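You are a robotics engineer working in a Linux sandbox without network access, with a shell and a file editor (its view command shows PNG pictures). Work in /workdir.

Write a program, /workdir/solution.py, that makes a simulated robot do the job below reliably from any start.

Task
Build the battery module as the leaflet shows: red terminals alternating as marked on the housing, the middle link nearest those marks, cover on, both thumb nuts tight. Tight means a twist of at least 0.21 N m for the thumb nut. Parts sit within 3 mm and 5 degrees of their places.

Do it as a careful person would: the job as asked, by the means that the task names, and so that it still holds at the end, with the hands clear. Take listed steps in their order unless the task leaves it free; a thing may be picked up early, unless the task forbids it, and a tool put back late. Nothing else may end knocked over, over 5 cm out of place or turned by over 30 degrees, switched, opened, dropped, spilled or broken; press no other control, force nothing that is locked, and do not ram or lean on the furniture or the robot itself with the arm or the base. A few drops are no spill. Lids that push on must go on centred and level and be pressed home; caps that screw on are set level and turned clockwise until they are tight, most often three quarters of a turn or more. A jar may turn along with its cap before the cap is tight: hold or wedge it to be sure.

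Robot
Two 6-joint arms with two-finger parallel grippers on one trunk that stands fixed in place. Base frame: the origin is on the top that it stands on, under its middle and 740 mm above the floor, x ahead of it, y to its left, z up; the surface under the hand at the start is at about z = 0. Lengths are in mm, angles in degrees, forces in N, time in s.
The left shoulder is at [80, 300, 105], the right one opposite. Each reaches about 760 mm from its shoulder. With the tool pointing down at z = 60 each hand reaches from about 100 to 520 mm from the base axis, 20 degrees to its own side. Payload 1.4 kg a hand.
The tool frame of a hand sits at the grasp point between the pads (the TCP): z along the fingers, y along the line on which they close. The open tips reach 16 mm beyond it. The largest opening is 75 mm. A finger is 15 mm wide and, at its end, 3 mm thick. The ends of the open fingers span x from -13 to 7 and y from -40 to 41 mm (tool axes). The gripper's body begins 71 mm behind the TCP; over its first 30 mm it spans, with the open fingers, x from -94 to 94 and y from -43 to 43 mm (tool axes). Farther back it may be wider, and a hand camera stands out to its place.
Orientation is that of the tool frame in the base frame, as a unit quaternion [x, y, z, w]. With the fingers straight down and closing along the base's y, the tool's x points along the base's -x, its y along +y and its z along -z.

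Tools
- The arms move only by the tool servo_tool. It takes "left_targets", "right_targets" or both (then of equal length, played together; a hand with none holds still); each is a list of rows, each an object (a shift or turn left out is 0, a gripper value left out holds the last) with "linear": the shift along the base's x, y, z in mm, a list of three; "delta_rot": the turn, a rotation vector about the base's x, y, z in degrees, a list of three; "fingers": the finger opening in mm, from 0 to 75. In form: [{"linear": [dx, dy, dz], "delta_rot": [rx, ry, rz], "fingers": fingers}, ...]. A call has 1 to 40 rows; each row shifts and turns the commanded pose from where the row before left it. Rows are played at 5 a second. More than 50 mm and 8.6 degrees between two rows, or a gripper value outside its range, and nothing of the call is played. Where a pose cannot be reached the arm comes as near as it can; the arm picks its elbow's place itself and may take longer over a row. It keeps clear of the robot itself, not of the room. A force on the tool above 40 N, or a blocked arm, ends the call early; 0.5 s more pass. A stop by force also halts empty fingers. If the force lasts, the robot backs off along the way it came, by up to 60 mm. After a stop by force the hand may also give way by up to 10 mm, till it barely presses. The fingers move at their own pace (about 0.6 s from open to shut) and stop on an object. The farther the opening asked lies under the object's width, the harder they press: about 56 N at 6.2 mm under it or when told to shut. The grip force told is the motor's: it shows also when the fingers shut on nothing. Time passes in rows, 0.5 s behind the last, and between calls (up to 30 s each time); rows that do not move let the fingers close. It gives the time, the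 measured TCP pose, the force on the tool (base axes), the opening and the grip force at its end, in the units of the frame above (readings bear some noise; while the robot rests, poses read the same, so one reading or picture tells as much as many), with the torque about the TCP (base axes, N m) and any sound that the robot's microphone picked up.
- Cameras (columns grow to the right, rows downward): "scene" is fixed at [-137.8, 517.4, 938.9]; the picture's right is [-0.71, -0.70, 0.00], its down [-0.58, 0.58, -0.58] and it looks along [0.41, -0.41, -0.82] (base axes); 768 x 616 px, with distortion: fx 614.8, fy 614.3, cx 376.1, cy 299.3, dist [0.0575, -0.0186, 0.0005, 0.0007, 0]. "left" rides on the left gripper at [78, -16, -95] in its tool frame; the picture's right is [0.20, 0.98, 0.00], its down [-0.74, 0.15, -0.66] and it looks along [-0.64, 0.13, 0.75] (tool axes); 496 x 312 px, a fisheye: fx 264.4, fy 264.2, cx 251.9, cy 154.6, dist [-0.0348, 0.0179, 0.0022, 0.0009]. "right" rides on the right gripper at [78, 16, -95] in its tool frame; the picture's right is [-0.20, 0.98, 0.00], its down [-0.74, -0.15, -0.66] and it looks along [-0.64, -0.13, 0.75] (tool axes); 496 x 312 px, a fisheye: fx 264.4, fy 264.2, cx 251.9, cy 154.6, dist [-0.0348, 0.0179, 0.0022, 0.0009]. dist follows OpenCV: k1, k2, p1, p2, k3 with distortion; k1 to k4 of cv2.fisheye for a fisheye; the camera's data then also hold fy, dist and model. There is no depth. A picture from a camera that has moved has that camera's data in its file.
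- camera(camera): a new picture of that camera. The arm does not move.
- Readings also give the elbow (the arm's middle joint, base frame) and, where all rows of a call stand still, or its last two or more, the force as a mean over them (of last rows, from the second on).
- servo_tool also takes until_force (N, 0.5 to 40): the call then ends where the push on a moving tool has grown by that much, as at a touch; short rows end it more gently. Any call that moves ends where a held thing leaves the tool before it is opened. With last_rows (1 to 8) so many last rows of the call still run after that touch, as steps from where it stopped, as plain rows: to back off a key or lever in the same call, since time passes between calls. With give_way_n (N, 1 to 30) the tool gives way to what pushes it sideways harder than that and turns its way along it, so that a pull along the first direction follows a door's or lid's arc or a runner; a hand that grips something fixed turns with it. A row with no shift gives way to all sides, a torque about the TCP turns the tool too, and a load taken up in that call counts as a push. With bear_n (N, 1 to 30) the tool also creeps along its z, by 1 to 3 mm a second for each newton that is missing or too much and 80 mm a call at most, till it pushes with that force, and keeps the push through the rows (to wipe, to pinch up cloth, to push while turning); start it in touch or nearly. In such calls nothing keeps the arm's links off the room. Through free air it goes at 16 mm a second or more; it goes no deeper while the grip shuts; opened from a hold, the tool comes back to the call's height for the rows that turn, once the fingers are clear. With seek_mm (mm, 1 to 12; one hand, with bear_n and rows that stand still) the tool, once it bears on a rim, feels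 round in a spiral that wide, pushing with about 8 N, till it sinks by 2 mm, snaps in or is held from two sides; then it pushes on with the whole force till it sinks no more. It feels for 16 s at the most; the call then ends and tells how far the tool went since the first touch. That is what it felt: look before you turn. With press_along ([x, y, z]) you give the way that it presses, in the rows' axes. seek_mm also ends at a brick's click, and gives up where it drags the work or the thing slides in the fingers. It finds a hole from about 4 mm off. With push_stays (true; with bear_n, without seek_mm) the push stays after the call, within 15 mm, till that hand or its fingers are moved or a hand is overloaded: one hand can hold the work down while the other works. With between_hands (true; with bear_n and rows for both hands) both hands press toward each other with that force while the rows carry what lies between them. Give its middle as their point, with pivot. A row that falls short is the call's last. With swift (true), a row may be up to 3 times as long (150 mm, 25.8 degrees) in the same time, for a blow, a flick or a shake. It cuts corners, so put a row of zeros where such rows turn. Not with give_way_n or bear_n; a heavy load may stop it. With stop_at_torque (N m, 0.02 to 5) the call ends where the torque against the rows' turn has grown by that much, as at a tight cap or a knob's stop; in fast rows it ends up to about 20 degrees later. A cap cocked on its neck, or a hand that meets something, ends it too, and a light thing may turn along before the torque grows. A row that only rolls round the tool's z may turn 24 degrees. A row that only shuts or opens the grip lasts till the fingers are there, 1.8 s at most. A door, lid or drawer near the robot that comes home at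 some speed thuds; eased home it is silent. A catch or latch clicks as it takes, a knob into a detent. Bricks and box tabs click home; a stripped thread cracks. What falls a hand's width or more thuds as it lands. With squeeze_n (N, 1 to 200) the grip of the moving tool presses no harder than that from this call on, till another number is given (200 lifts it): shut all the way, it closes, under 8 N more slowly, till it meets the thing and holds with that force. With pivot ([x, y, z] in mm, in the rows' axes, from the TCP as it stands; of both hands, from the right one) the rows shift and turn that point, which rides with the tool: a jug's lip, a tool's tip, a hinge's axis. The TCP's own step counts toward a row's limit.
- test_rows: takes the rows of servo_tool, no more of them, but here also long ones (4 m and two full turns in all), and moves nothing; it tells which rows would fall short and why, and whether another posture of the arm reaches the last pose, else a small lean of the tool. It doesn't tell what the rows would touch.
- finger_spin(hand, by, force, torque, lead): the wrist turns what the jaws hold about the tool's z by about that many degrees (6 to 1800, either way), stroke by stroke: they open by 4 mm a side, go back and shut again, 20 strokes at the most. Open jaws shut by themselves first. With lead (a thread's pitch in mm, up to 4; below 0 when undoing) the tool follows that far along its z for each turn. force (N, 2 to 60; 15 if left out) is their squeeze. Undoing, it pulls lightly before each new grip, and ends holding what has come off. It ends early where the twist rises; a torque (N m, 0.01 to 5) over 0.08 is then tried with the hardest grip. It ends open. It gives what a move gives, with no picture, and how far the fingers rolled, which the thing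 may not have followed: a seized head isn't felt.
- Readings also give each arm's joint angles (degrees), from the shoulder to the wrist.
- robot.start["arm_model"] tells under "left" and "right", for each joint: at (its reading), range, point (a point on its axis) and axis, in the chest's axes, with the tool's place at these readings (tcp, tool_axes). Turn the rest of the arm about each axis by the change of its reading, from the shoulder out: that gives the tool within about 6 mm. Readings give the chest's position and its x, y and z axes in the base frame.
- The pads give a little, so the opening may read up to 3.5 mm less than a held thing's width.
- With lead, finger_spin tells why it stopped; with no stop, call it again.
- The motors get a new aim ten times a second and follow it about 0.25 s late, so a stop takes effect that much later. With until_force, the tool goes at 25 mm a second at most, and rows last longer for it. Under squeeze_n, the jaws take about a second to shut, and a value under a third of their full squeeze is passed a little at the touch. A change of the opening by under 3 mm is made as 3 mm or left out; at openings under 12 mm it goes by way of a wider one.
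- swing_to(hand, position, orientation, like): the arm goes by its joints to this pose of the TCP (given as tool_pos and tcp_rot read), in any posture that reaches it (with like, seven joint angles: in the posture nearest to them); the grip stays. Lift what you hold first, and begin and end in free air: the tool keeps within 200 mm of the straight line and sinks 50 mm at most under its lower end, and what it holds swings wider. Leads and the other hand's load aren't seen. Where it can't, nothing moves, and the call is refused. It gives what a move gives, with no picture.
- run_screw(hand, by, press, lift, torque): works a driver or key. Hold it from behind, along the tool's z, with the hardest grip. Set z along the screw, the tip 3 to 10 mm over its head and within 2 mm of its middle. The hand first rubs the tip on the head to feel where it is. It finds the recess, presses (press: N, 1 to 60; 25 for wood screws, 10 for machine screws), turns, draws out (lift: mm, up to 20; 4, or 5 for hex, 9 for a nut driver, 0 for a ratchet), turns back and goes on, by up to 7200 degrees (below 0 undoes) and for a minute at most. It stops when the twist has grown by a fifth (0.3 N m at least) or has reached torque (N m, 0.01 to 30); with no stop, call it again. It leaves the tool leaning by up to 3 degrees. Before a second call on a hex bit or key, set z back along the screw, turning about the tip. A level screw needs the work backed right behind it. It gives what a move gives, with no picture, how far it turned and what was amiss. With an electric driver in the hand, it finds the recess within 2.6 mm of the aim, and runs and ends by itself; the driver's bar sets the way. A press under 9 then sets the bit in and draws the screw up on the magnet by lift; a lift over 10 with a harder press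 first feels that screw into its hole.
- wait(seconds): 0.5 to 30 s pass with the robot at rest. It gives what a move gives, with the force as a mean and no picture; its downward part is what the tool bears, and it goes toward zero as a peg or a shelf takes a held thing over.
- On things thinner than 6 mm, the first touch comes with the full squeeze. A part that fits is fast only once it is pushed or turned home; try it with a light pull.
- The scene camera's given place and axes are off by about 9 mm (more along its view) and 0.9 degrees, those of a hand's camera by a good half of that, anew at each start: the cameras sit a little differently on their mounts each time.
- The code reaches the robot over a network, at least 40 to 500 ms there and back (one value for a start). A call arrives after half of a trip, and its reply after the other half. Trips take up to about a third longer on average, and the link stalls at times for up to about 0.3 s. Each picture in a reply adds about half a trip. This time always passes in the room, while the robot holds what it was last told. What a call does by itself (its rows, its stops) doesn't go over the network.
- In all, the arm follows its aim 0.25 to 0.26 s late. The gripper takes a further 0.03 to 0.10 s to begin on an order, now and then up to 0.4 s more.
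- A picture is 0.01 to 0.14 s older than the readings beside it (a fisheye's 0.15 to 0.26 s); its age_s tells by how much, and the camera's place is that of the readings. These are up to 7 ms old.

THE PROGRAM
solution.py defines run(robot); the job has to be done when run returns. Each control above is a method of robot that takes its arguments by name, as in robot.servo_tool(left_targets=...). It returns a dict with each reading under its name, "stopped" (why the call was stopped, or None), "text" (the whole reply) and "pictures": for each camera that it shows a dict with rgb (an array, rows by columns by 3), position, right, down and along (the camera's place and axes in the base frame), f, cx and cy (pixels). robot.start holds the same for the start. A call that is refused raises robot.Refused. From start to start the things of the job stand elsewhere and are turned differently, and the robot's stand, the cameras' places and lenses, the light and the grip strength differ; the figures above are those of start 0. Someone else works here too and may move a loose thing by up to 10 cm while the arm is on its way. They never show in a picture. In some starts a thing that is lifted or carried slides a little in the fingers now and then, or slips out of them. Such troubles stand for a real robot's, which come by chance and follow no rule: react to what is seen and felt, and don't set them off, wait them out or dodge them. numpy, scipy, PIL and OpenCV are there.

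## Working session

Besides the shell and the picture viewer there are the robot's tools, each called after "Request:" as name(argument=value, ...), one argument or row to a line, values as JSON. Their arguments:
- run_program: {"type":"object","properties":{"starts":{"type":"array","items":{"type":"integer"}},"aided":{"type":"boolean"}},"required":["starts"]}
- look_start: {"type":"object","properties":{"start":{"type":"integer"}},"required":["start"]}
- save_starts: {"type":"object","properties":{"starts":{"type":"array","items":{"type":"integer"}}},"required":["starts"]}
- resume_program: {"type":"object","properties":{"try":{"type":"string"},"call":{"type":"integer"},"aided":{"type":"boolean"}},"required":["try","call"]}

Start 0 reads:
clock: 0.0
left_tool_pos: [397.1, 295.1, 113.6]
left_tcp_rot: [-0.002, 1.0, -0.004, -0.006]
left_contact_force: [-0.7, -1.1, 1.0]
left_moment: [-0.03, -0.03, 0.01]
left_grip_width: 74.9
left_grasp_force: 0.1
left_joint angles: [0.5, 25.2, 0.0, 76.5, 79.1, 89.5, 0.7]
left_elbow: [192.2, 299.1, 344.1]
right_tool_pos: [397.7, -294.5, 121.7]
right_tcp_rot: [0.003, 1.0, 0.005, -0.011]
right_contact_force: [0.2, -1.0, -0.1]
right_moment: [0.04, -0.02, 0.04]
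right_grip_width: 74.9
right_grasp_force: 0.1
right_joint angles: [0.5, 26.0, 0.0, 73.5, 81.8, 89.4, 0.8]
right_elbow: [196.1, -299.0, 342.1]
chest position: [-0.1, -0.1, 105.0]
chest axes: [[1.0, 0.0, 0.0], [0.0, 1.0, 0.0], [0.0, 0.0, 1.0]]
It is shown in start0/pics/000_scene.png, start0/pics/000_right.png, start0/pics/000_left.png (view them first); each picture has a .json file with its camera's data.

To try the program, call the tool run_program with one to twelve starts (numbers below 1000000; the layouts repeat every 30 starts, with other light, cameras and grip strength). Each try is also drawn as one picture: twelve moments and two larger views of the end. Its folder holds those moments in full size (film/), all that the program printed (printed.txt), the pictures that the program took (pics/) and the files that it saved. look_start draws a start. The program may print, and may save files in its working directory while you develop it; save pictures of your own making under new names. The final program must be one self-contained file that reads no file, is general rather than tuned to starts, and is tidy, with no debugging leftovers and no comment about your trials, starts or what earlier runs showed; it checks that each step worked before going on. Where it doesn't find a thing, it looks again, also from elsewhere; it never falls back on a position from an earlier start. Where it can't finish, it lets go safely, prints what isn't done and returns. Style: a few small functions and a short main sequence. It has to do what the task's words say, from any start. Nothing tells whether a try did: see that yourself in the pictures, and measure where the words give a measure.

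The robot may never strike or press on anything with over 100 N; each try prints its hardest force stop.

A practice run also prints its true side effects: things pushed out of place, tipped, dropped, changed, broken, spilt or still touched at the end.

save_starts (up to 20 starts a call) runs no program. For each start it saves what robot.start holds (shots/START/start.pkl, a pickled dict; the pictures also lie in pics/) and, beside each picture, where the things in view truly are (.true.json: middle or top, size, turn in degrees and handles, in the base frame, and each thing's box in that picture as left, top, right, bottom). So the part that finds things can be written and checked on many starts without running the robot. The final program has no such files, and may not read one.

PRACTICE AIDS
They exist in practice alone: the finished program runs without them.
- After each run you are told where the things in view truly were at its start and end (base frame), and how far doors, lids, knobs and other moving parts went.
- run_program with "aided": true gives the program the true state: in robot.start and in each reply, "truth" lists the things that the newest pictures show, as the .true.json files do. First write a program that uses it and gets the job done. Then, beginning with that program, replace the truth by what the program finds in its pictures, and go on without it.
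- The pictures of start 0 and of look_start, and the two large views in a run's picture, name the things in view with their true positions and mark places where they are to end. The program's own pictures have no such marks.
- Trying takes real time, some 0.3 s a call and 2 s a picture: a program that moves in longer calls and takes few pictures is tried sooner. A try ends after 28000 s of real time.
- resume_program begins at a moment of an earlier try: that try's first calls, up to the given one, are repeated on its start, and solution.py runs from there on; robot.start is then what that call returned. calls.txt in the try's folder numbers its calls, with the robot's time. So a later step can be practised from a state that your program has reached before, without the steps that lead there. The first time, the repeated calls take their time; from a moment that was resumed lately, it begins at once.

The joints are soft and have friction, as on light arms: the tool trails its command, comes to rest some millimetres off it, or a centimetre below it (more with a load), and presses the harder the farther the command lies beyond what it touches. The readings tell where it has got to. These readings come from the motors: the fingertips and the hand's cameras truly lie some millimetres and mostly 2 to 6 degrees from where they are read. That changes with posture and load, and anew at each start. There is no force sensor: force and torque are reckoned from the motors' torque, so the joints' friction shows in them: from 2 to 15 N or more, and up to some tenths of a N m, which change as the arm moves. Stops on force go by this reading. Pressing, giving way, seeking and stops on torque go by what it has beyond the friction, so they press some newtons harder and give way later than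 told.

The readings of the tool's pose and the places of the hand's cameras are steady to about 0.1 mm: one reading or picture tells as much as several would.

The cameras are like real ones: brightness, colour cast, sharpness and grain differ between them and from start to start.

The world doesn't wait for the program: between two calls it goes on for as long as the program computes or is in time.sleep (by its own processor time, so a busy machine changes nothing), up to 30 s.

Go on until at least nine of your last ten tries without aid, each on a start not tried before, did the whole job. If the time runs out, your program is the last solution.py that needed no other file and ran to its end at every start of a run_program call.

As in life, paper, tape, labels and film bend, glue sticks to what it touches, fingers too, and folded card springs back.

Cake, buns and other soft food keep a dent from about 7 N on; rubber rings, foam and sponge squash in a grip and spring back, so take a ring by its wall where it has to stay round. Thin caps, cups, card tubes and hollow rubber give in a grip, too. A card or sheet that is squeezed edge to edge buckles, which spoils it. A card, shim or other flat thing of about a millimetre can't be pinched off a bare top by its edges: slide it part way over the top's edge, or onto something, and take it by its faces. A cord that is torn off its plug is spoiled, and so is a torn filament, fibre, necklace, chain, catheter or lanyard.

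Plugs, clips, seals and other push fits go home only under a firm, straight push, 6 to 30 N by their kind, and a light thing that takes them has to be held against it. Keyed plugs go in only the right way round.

```bash
cd /workdir; ls -laR . | head -50; cat start0/pics/*.json; nproc; free -g; python3 -c "import cv2, numpy, scipy; print(cv2.__version__, numpy.__version__, scipy.__version__)"; pip list 2>/dev/null
```

```text
.:
total 16
drwxr-xr-x  4 agent agent 4096 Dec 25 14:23 .
drwxr-xr-x 22 root  root  4096 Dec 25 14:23 ..
drwxr-xr-x  2 agent agent 4096 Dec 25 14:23 pics
drwxr-xr-x  3 agent agent 4096 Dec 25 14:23 start0

./pics:
total 8
drwxr-xr-x 2 agent agent 4096 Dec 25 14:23 .
drwxr-xr-x 4 agent agent 4096 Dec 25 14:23 ..

./start0:
total 12
drwxr-xr-x 3 agent agent 4096 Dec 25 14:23 .
drwxr-xr-x 4 agent agent 4096 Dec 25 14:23 ..
drwxr-xr-x 2 agent agent 4096 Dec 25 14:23 pics

./start0/pics:
total 1112
drwxr-xr-x 2 agent agent   4096 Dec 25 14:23 .
drwxr-xr-x 3 agent agent   4096 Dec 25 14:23 ..
-rw-r--r-- 1 agent agent    270 Jan  1  1970 000_left.json
-rw-r--r-- 1 agent agent 228322 Jan  1  1970 000_left.png
-rw-r--r-- 1 agent agent    271 Jan  1  1970 000_right.json
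-rw-r--r-- 1 agent agent 246928 Jan  1  1970 000_right.png
-rw-r--r-- 1 agent agent    271 Jan  1  1970 000_scene.json
-rw-r--r-- 1 agent agent 636797 Jan  1  1970 000_scene.png
{"position": [321.0, 281.1, 209.4], "right": [-0.2082, 0.978, -0.0065], "down": [0.7448, 0.1629, 0.647], "along": [0.6339, 0.1299, -0.7625], "f": 264.4, "cx": 251.9, "cy": 154.6, "fy": 264.2, "dist": [-0.0348, 0.0179, 0.0022, 0.0009], "model": "fisheye", "age_s": 0.195}{"position": [321.1, -278.8, 219.4], "right": [0.2074, 0.9783, 0.0051], "down": [0.7518, -0.1628, 0.639], "along": [0.626, -0.1286, -0.7692], "f": 264.4, "cx": 251.9, "cy": 154.6, "fy": 264.2, "dist": [-0.0348, 0.0179, 0.0022, 0.0009], "model": "fisheye", "age_s": 0.173}{"position": [-137.8, 517.4, 938.9], "right": [-0.7097, -0.7045, 0.0], "down": [-0.5758, 0.58, -0.5763], "along": [0.406, -0.409, -0.8172], "f": 614.8, "cx": 376.1, "cy": 299.3, "fy": 614.3, "dist": [0.0575, -0.0186, 0.0005, 0.0007, 0], "model": "radial", "age_s": 0.102}2
               total        used        free      shared  buff/cache   available
Mem:               3           0           3           0           0           3
Swap:              0           0           0
4.12.0 2.3.5 1.16.1
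```

View /workdir/start0/pics/000_scene.png

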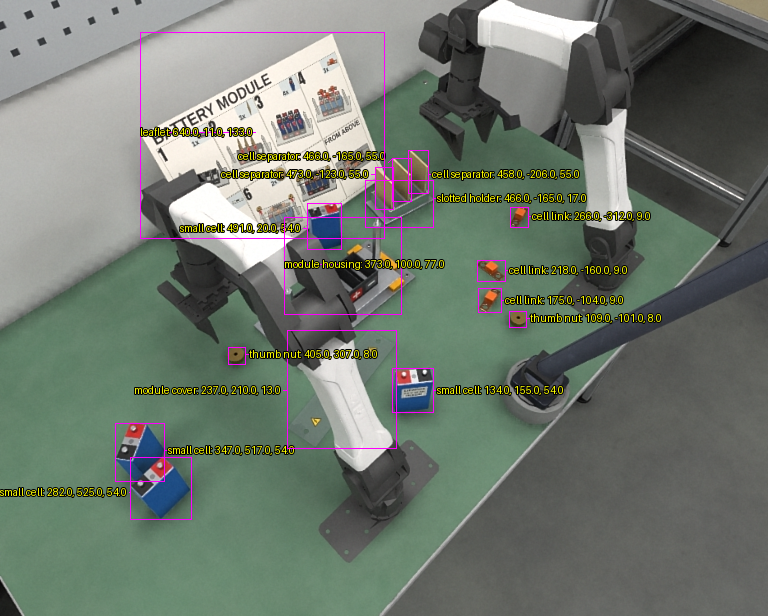

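View /workdir/start0/pics/000_left.png

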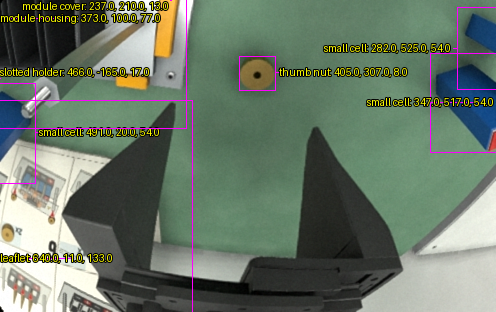

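View /workdir/start0/pics/000_right.png

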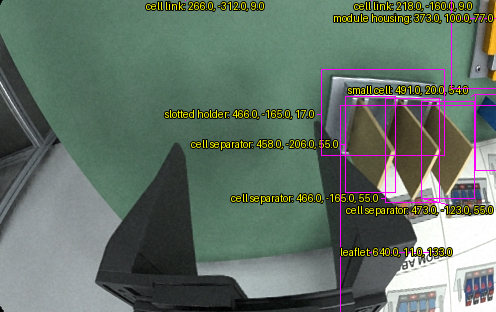

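Request:
save_starts(
  starts=[0,1,2,3,4,5,6,7,8,9,10,11,12,13,14,15,16,17,18,19],
)

```text
shots/0: start.pkl, pics/000_scene.true.json, pics/000_right.true.json, pics/000_left.true.json
shots/1: start.pkl, pics/000_scene.true.json, pics/000_right.true.json, pics/000_left.true.json
shots/2: start.pkl, pics/000_scene.true.json, pics/000_right.true.json, pics/000_left.true.json
shots/3: start.pkl, pics/000_scene.true.json, pics/000_right.true.json, pics/000_left.true.json
shots/4: start.pkl, pics/000_scene.true.json, pics/000_right.true.json, pics/000_left.true.json
shots/5: start.pkl, pics/000_scene.true.json, pics/000_right.true.json, pics/000_left.true.json
shots/6: start.pkl, pics/000_scene.true.json, pics/000_right.true.json, pics/000_left.true.json
shots/7: start.pkl, pics/000_scene.true.json, pics/000_right.true.json, pics/000_left.true.json
shots/8: start.pkl, pics/000_scene.true.json, pics/000_right.true.json, pics/000_left.true.json
shots/9: start.pkl, pics/000_scene.true.json, pics/000_right.true.json, pics/000_left.true.json
shots/10: start.pkl, pics/000_scene.true.json, pics/000_right.true.json, pics/000_left.true.json
shots/11: start.pkl, pics/000_scene.true.json, pics/000_right.true.json, pics/000_left.true.json
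shots/12: start.pkl, pics/000_scene.true.json, pics/000_right.true.json, pics/000_left.true.json
shots/13: start.pkl, pics/000_scene.true.json, pics/000_right.true.json, pics/000_left.true.json
shots/14: start.pkl, pics/000_scene.true.json, pics/000_right.true.json, pics/000_left.true.json
shots/15: start.pkl, pics/000_scene.true.json, pics/000_right.true.json, pics/000_left.true.json
shots/16: start.pkl, pics/000_scene.true.json, pics/000_right.true.json, pics/000_left.true.json
shots/17: start.pkl, pics/000_scene.true.json, pics/000_right.true.json, pics/000_left.true.json
shots/18: start.pkl, pics/000_scene.true.json, pics/000_right.true.json, pics/000_left.true.json
shots/19: start.pkl, pics/000_scene.true.json, pics/000_right.true.json, pics/000_left.true.json
```

Request:
look_start(
  start=1,
)

```text
clock: 0.0
left_tool_pos: [397.0, 293.9, 115.2]
left_tcp_rot: [-0.003, 1.0, -0.006, -0.005]
left_contact_force: [-0.1, 0.5, 0.0]
left_moment: [-0.02, -0.03, 0.0]
left_grip_width: 75.0
left_grasp_force: 0.1
left_joint angles: [0.6, 25.0, 0.0, 76.3, 79.3, 89.2, 0.9]
left_elbow: [192.0, 298.9, 344.1]
right_tool_pos: [398.5, -295.1, 121.7]
right_tcp_rot: [0.004, 1.0, 0.005, -0.009]
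right_contact_force: [0.2, 0.3, 0.0]
right_moment: [-0.01, 0.01, -0.02]
right_grip_width: 75.0
right_grasp_force: 0.0
right_joint angles: [0.4, 25.9, 0.0, 73.5, 81.6, 89.4, 0.9]
right_elbow: [195.1, -299.1, 342.0]
chest position: [0.1, -0.1, 105.0]
chest axes: [[1.0, 0.0, 0.0], [0.0, 1.0, 0.0], [0.0, 0.0, 1.0]]
pictures: runs/002_start1/pics/000_scene.png, runs/002_start1/pics/000_right.png, runs/002_start1/pics/000_left.png
```

Request:
save_starts(
  starts=[20,21,22,23,24,25,26,27,28,29,30,31,32,33,34,35,36,37,38,39],
)

```text
shots/20: start.pkl, pics/000_scene.true.json, pics/000_right.true.json, pics/000_left.true.json
shots/21: start.pkl, pics/000_scene.true.json, pics/000_right.true.json, pics/000_left.true.json
shots/22: start.pkl, pics/000_scene.true.json, pics/000_right.true.json, pics/000_left.true.json
shots/23: start.pkl, pics/000_scene.true.json, pics/000_right.true.json, pics/000_left.true.json
shots/24: start.pkl, pics/000_scene.true.json, pics/000_right.true.json, pics/000_left.true.json
shots/25: start.pkl, pics/000_scene.true.json, pics/000_right.true.json, pics/000_left.true.json
shots/26: start.pkl, pics/000_scene.true.json, pics/000_right.true.json, pics/000_left.true.json
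shots/27: start.pkl, pics/000_scene.true.json, pics/000_right.true.json, pics/000_left.true.json
shots/28: start.pkl, pics/000_scene.true.json, pics/000_right.true.json, pics/000_left.true.json
shots/29: start.pkl, pics/000_scene.true.json, pics/000_right.true.json, pics/000_left.true.json
shots/30: start.pkl, pics/000_scene.true.json, pics/000_right.true.json, pics/000_left.true.json
shots/31: start.pkl, pics/000_scene.true.json, pics/000_right.true.json, pics/000_left.true.json
shots/32: start.pkl, pics/000_scene.true.json, pics/000_right.true.json, pics/000_left.true.json
shots/33: start.pkl, pics/000_scene.true.json, pics/000_right.true.json, pics/000_left.true.json
shots/34: start.pkl, pics/000_scene.true.json, pics/000_right.true.json, pics/000_left.true.json
shots/35: start.pkl, pics/000_scene.true.json, pics/000_right.true.json, pics/000_left.true.json
shots/36: start.pkl, pics/000_scene.true.json, pics/000_right.true.json, pics/000_left.true.json
shots/37: start.pkl, pics/000_scene.true.json, pics/000_right.true.json, pics/000_left.true.json
shots/38: start.pkl, pics/000_scene.true.json, pics/000_right.true.json, pics/000_left.true.json
shots/39: start.pkl, pics/000_scene.true.json, pics/000_right.true.json, pics/000_left.true.json
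```

```bash
cd /workdir; ls -R shots/0; cat shots/0/pics/000_scene.true.json; python3 -c "
import pickle
s=pickle.load(open('shots/0/start.pkl','rb'))
for k,v in s.items():
    if k=='pictures':
        for c,p in v.items():
            print(c,{a:(b if a!='rgb' else b.shape) for a,b in p.items()})
    else: print(k,repr(v))
"
```

```text
shots/0:
pics
start.pkl

shots/0/pics:
000_left.json
000_left.png
000_left.true.json
000_right.json
000_right.png
000_right.true.json
000_scene.json
000_scene.png
000_scene.true.json
{"time_s": 0.0, "things": [{"name": "small cell", "centre": [134.0, 155.0, 54.0], "size": [26.0, 56.0, 108.0], "yaw": 142.0, "tilt": 0, "foot_top_z": [0.0, 108.0], "box": [392, 368, 433, 412]}, {"name": "small cell", "centre": [282.0, 525.0, 54.0], "size": [26.0, 56.0, 108.0], "yaw": 6.0, "tilt": 0, "foot_top_z": [0.0, 108.0], "box": [130, 457, 191, 519]}, {"name": "small cell", "centre": [491.0, 20.0, 54.0], "size": [26.0, 56.0, 108.0], "yaw": -24.0, "tilt": 0, "foot_top_z": [0.0, 108.0], "box": [307, 203, 341, 249]}, {"name": "small cell", "centre": [347.0, 517.0, 54.0], "size": [26.0, 56.0, 108.0], "yaw": 37.0, "tilt": 0, "foot_top_z": [0.0, 108.0], "box": [115, 423, 164, 481]}, {"name": "cell separator", "centre": [473.0, -123.0, 55.0], "size": [4.0, 56.0, 94.0], "yaw": -100.0, "tilt": 0, "foot_top_z": [8.0, 102.0], "box": [375, 167, 393, 209]}, {"name": "cell link", "centre": [175.0, -104.0, 9.0], "size": [56.0, 17.0, 17.0], "yaw": -78.0, "tilt": 0, "foot_top_z": [0.0, 17.0], "box": [478, 288, 501, 312]}, {"name": "cell separator", "centre": [466.0, -165.0, 55.0], "size": [4.0, 56.0, 94.0], "yaw": -100.0, "tilt": 0, "foot_top_z": [8.0, 102.0], "box": [392, 158, 411, 201]}, {"name": "cell link", "centre": [218.0, -160.0, 9.0], "size": [56.0, 17.0, 17.0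], "yaw": 179.0, "tilt": 0, "foot_top_z": [0.0, 17.0], "box": [477, 260, 505, 281]}, {"name": "cell separator", "centre": [458.0, -206.0, 55.0], "size": [4.0, 56.0, 94.0], "yaw": -100.0, "tilt": 0, "foot_top_z": [8.0, 102.0], "box": [408, 150, 428, 193]}, {"name": "cell link", "centre": [266.0, -312.0, 9.0], "size": [56.0, 17.0, 17.0], "yaw": 105.0, "tilt": 0, "foot_top_z": [0.0, 17.0], "box": [510, 207, 528, 227]}, {"name": "module cover", "centre": [237.0, 210.0, 13.0], "size": [232.0, 58.0, 25.0], "yaw": -79.0, "tilt": 0, "foot_top_z": [0.0, 25.0], "box": [287, 330, 396, 448]}, {"name": "thumb nut", "centre": [405.0, 307.0, 8.0], "size": [28.0, 28.0, 16.0], "yaw": 102.0, "tilt": 0, "foot_top_z": [0.0, 16.0], "box": [228, 347, 245, 364]}, {"name": "thumb nut", "centre": [109.0, -101.0, 8.0], "size": [28.0, 28.0, 16.0], "yaw": 172.0, "tilt": 0, "foot_top_z": [0.0, 16.0], "box": [509, 311, 526, 327]}, {"name": "slotted holder", "centre": [466.0, -165.0, 17.0], "size": [124.0, 74.0, 34.0], "yaw": -100.0, "tilt": 0, "foot_top_z": [0.0, 34.0], "box": [365, 180, 433, 227]}, {"name": "module housing", "centre": [373.0, 100.0, 77.0], "size": [240.0, 100.0, 142.0], "yaw": -90.0, "tilt": 0, "foot_top_z": [6.0, 148.0], "box": [284, 217, 401, 314]}, {"name": "leaflet", "centre": [640.0, 11.0, 133.0], "size": [420.0, 193.0, 265.0], "yaw": -90.0, "tilt": 0, "foot_top_z": [0.0, 265.0], "box": [140, 32, 384, 238]}]}stopped None
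text 'clock: 0.0\nleft_tool_pos: [397.1, 295.1, 113.6]\nleft_tcp_rot: [-0.002, 1.0, -0.004, -0.006]\nleft_contact_force: [-0.7, -1.1, 1.0]\nleft_moment: [-0.03, -0.03, 0.01]\nleft_grip_width: 74.9\nleft_grasp_force: 0.1\nleft_joint angles: [0.5, 25.2, 0.0, 76.5, 79.1, 89.5, 0.7]\nleft_elbow: [192.2, 299.1, 344.1]\nright_tool_pos: [397.7, -294.5, 121.7]\nright_tcp_rot: [0.003, 1.0, 0.005, -0.011]\nright_contact_force: [0.2, -1.0, -0.1]\nright_moment: [0.04, -0.02, 0.04]\nright_grip_width: 74.9\nright_grasp_force: 0.1\nright_joint angles: [0.5, 26.0, 0.0, 73.5, 81.8, 89.4, 0.8]\nright_elbow: [196.1, -299.0, 342.1]\nchest position: [-0.1, -0.1, 105.0]\nchest axes: [[1.0, 0.0, 0.0], [0.0, 1.0, 0.0], [0.0, 0.0, 1.0]]'
clock 0.0
left_tool_pos [397.1, 295.1, 113.6]
left_tcp_rot [-0.002, 1.0, -0.004, -0.006]
left_contact_force [-0.7, -1.1, 1.0]
left_moment [-0.03, -0.03, 0.01]
left_grip_width 74.9
left_grasp_force 0.1
left_joint angles [0.5, 25.2, 0.0, 76.5, 79.1, 89.5, 0.7]
left_elbow [192.2, 299.1, 344.1]
right_tool_pos [397.7, -294.5, 121.7]
right_tcp_rot [0.003, 1.0, 0.005, -0.011]
right_contact_force [0.2, -1.0, -0.1]
right_moment [0.04, -0.02, 0.04]
right_grip_width 74.9
right_grasp_force 0.1
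right_joint angles [0.5, 26.0, 0.0, 73.5, 81.8, 89.4, 0.8]
right_elbow [196.1, -299.0, 342.1]
chest position [-0.1, -0.1, 105.0]
chest axes [[1.0, 0.0, 0.0], [0.0, 1.0, 0.0], [0.0, 0.0, 1.0]]
scene {'position': array([-137.8,  517.4,  938.9]), 'right': array([-0.7097, -0.7045,  0.    ]), 'down': array([-0.5758,  0.58  , -0.5763]), 'along': array([ 0.406 , -0.409 , -0.8172]), 'f': 614.8, 'cx': 376.1, 'cy': 299.3, 'fy': 614.3, 'dist': array([ 0.0575, -0.0186,  0.0005,  0.0007,  0.    ]), 'model': 'radial', 'age_s': 0.102, 'rgb': (616, 768, 3)}
right {'position': array([ 321.1, -278.8,  219.4]), 'right': array([0.2074, 0.9783, 0.0051]), 'down': array([ 0.7518, -0.1628,  0.639 ]), 'along': array([ 0.626 , -0.1286, -0.7692]), 'f': 264.4, 'cx': 251.9, 'cy': 154.6, 'fy': 264.2, 'dist': array([-0.0348,  0.0179,  0.0022,  0.0009]), 'model': 'fisheye', 'age_s': 0.173, 'rgb': (312, 496, 3)}
left {'position': array([321. , 281.1, 209.4]), 'right': array([-0.2082,  0.978 , -0.0065]), 'down': array([0.7448, 0.1629, 0.647 ]), 'along': array([ 0.6339,  0.1299, -0.7625]), 'f': 264.4, 'cx': 251.9, 'cy': 154.6, 'fy': 264.2, 'dist': array([-0.0348,  0.0179,  0.0022,  0.0009]), 'model': 'fisheye', 'age_s': 0.195, 'rgb': (312, 496, 3)}
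arm_model {'left': {'at': [0.48, 25.16, 0.0, 76.48, 79.07, 89.47, 0.71], 'range': [[-148.0, 173.0], [-88.0, 118.0], [0.0, 0.0], [2.0, 175.0], [-88.0, 88.0], [2.0, 178.0], [-118.0, 118.0]], 'point': [[60.0, 300.0, -40.9], [80.0, 299.8, 0.0], [80.0, 299.8, 0.0], [192.2, 298.9, 239.0], [444.3, 296.8, 248.3], [482.9, 296.5, 173.8], [442.9, 296.5, 139.0]], 'axis': [[0.0, 0.0, -1.0], [0.0083, 1.0, 0.0], [0.0, 0.0, 0.0], [0.0083, 1.0, 0.0], [0.0083, 1.0, 0.0], [0.9999, -0.0083, -0.0124], [0.0125, 0.0091, 0.9999]], 'slides': [False, False, False, False, False, False, False], 'tcp': [397.3, 295.1, 8.6], 'tool_axes': [[-0.9999, -0.004, 0.0125], [-0.0041, 1.0, -0.0091], [-0.0125, -0.0091, -0.9999]]}, 'right': {'at': [0.51, 26.01, 0.0, 73.52, 81.79, 89.42, 0.84], 'range': [[-148.0, 173.0], [-88.0, 118.0], [0.0, 0.0], [2.0, 175.0], [-88.0, 88.0], [2.0, 178.0], [-118.0, 118.0]], 'point': [[60.0, -300.0, -40.9], [80.0, -299.8, 0.0], [80.0, -299.8, 0.0], [195.8, -298.8, 237.3], [447.3, -296.5, 255.9], [485.1, -296.2, 181.0], [444.8, -296.2, 146.7]], 'axis': [[0.0, 0.0, 1.0], [-0.009, 1.0, 0.0], [0.0, 0.0, 0.0], [-0.009, 1.0, 0.0], [-0.009, 1.0, 0.0], [-0.9997, -0.009, 0.023], [-0.0231, 0.0099, -0.9997]], 'slides': [False, False, False, False, False, False, False], 'tcp': [397.8, -294.6, 16.7], 'tool_axes': [[-0.9997, 0.0057, 0.0232], [0.0059, 0.9999, 0.0097], [-0.0231, 0.0099, -0.9997]]}}
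```

View /workdir/runs/002_start1/pics/000_scene.png

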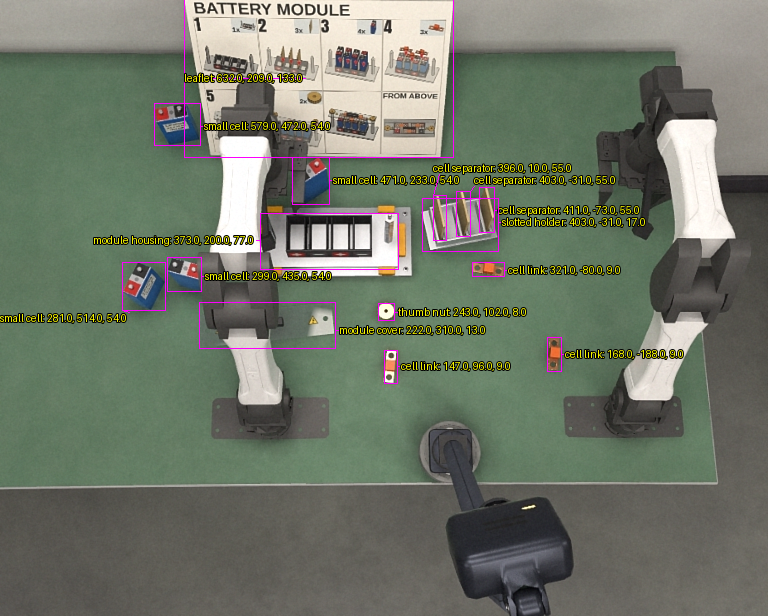

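```bash
cd /workdir; mkdir -p dev; cat > dev/mont.py <<'E'
import cv2,sys,numpy as np
def mont(paths,out,cols,scale=1.0,labels=None):
    ims=[]
    for i,p in enumerate(paths):
        im=cv2.imread(p) if isinstance(p,str) else p
        im=cv2.resize(im,None,fx=scale,fy=scale,interpolation=cv2.INTER_AREA if scale<1 else cv2.INTER_CUBIC)
        if labels: cv2.putText(im,str(labels[i]),(5,18),0,0.6,(0,255,255),2)
        ims.append(im)
    h=max(i.shape[0] for i in ims);w=max(i.shape[1] for i in ims)
    rows=(len(ims)+cols-1)//cols
    M=np.zeros((rows*h,cols*w,3),np.uint8)
    for k,im in enumerate(ims):
        r,c=divmod(k,cols);M[r*h:r*h+im.shape[0],c*w:c*w+im.shape[1]]=im
    cv2.imwrite(out,M)
E
cd dev; python3 -c "
from mont import *
for j in range(3):
    ids=list(range(j*12,j*12+12))
    mont([f'../shots/{i}/pics/000_scene.png' for i in ids],f'm{j}.png',4,0.62,ids)
import json,pickle
for i in range(40):
    s=pickle.load(open(f'../shots/{i}/start.pkl','rb'))
    p=s['pictures']['scene']
    T={}
    for c in ['scene','left','right']:
        for t in json.load(open(f'../shots/{i}/pics/000_{c}.true.json'))['things']:
            T[(t['name'],tuple(t['centre']))]=t
    print(i,p['position'],np.round(p['along'],2),p['f'],p['rgb'].shape,len(T),s['left_tool_pos'])
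"
```

```text
0 [-137.8  517.4  938.9] [ 0.41 -0.41 -0.82] 614.8 (616, 768, 3) 16 [397.1, 295.1, 113.6]
1 [ -80.5  127.1 1426.1] [ 0.24 -0.   -0.97] 837.5 (616, 768, 3) 16 [397.0, 293.9, 115.2]
2 [106.4 503.5 784. ] [ 0.22 -0.62 -0.76] 764.5 (616, 768, 3) 16 [395.6, 294.8, 117.4]
3 [ -65.9  236.  1378.7] [ 0.26 -0.19 -0.95] 819.3 (616, 768, 3) 16 [398.0, 294.4, 114.4]
4 [-96.8 596.1 823.7] [ 0.44 -0.63 -0.65] 574.7 (616, 768, 3) 16 [397.4, 294.2, 114.4]
5 [  -84.8 -1098.7   900.6] [ 0.2   0.74 -0.64] 837.5 (616, 768, 3) 16 [397.4, 294.1, 116.3]
6 [709.1 986.4 745.1] [-0.37 -0.68 -0.63] 705.6 (616, 768, 3) 16 [186.4, 629.6, 111.9]
7 [-204.1 -412.4  778.9] [ 0.46  0.57 -0.68] 773.7 (616, 768, 3) 16 [397.7, 294.1, 114.9]
8 [-200.6 -456.9  879.8] [ 0.36  0.57 -0.74] 708.5 (616, 768, 3) 16 [400.3, 297.4, 129.3]
9 [  82.1  164.9 1160.9] [ 0.13 -0.   -0.99] 668.2 (616, 768, 3) 16 [397.9, 294.4, 114.3]
10 [-329.1 -946.6 1511.4] [ 0.29  0.48 -0.83] 837.5 (616, 768, 3) 16 [397.0, 293.8, 114.2]
11 [-157.9  571.6  796.9] [ 0.51 -0.52 -0.69] 677.1 (616, 768, 3) 16 [397.3, 294.2, 113.7]
12 [   4.  -166.2  964. ] [ 0.23  0.22 -0.95] 550.3 (616, 768, 3) 16 [397.3, 294.4, 115.1]
13 [ -54.2 -287.9 1411.4] [ 0.22  0.12 -0.97] 696.4 (616, 768, 3) 16 [398.0, 293.7, 115.8]
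14 [ -82.2  697.5 1124.5] [ 0.24 -0.57 -0.79] 837.5 (616, 768, 3) 16 [398.0, 294.4, 114.4]
15 [  85.4    5.  1090.9] [ 0.16 -0.11 -0.98] 665.2 (616, 768, 3) 16 [398.0, 294.8, 121.7]
16 [ -33.1 -364.5  897. ] [ 0.26  0.45 -0.86] 687.5 (616, 768, 3) 16 [397.7, 294.3, 118.9]
17 [  46.8   -8.8 1053.8] [ 0.2   0.09 -0.98] 461.2 (616, 768, 3) 16 [398.0, 294.2, 117.9]
18 [-329.4  642.  1142.4] [ 0.48 -0.43 -0.76] 837.5 (616, 768, 3) 16 [397.9, 294.4, 115.6]
19 [  75.7 -173.1 1110.1] [ 0.11  0.04 -0.99] 553.4 (616, 768, 3) 16 [398.1, 294.8, 123.2]
20 [-868.3  155.2  882.2] [ 0.8  -0.27 -0.54] 837.5 (616, 768, 3) 16 [299.6, 243.0, 133.8]
21 [-287.5 -427.   750.2] [ 0.48  0.57 -0.67] 699.2 (616, 768, 3) 16 [404.5, 298.8, 111.5]
22 [-136.5 -769.8 1192. ] [ 0.3   0.55 -0.78] 740.2 (616, 768, 3) 16 [397.3, 294.4, 117.1]
23 [-281.  -409.7  784.1] [ 0.53  0.55 -0.64] 689.0 (616, 768, 3) 16 [398.4, 298.1, 120.1]
24 [-74.  373.2 995.5] [ 0.35 -0.46 -0.81] 683.4 (616, 768, 3) 15 [397.3, 294.3, 120.5]
25 [-440.3  764.  1457.2] [ 0.42 -0.43 -0.8 ] 837.5 (616, 768, 3) 16 [397.8, 293.8, 125.0]
26 [-294.   731.8 1468.2] [ 0.38 -0.43 -0.82] 837.5 (616, 768, 3) 16 [397.7, 294.0, 131.1]
27 [-26.9 550.4 917.8] [ 0.25 -0.5  -0.83] 693.4 (616, 768, 3) 16 [398.1, 294.3, 119.4]
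28 [ -233.6 -1055.7  1232.5] [ 0.29  0.68 -0.68] 837.5 (616, 768, 3) 16 [397.2, 294.5, 113.2]
29 [-573.7  -79.7  321.2] [ 0.94  0.25 -0.23] 751.9 (616, 768, 3) 16 [397.5, 294.5, 116.5]
30 [  40.6   91.1 1097.3] [ 0.17  0.04 -0.98] 627.1 (616, 768, 3) 16 [397.6, 295.0, 113.7]
31 [  -8.5  234.  1075.6] [ 0.23 -0.12 -0.97] 622.6 (616, 768, 3) 16 [397.0, 293.9, 115.2]
32 [-806.  1264.  1373.9] [ 0.51 -0.63 -0.59] 837.5 (616, 768, 3) 16 [395.6, 294.7, 117.4]
33 [ 51.3 485.1 938.9] [ 0.23 -0.43 -0.87] 657.1 (616, 768, 3) 16 [398.2, 294.4, 114.7]
34 [ 24.5 629.1 846.9] [ 0.32 -0.65 -0.69] 604.0 (616, 768, 3) 16 [397.5, 294.3, 114.3]
35 [-87.6  -5.  617.1] [ 0.49 -0.03 -0.87] 309.6 (616, 768, 3) 16 [397.5, 294.1, 116.6]
36 [ 683.  1119.9 1151.6] [-0.28 -0.6  -0.74] 837.5 (616, 768, 3) 16 [186.5, 629.4, 112.2]
37 [-152.6 -394.6  827.5] [ 0.41  0.54 -0.73] 771.7 (616, 768, 3) 16 [397.6, 294.3, 114.8]
38 [-229.1 -387.9  914.2] [ 0.39  0.5  -0.77] 726.0 (616, 768, 3) 16 [397.9, 296.8, 126.2]
39 [  80.   304.6 1153.3] [ 0.11 -0.15 -0.98] 513.0 (616, 768, 3) 16 [398.1, 294.1, 114.3]
```

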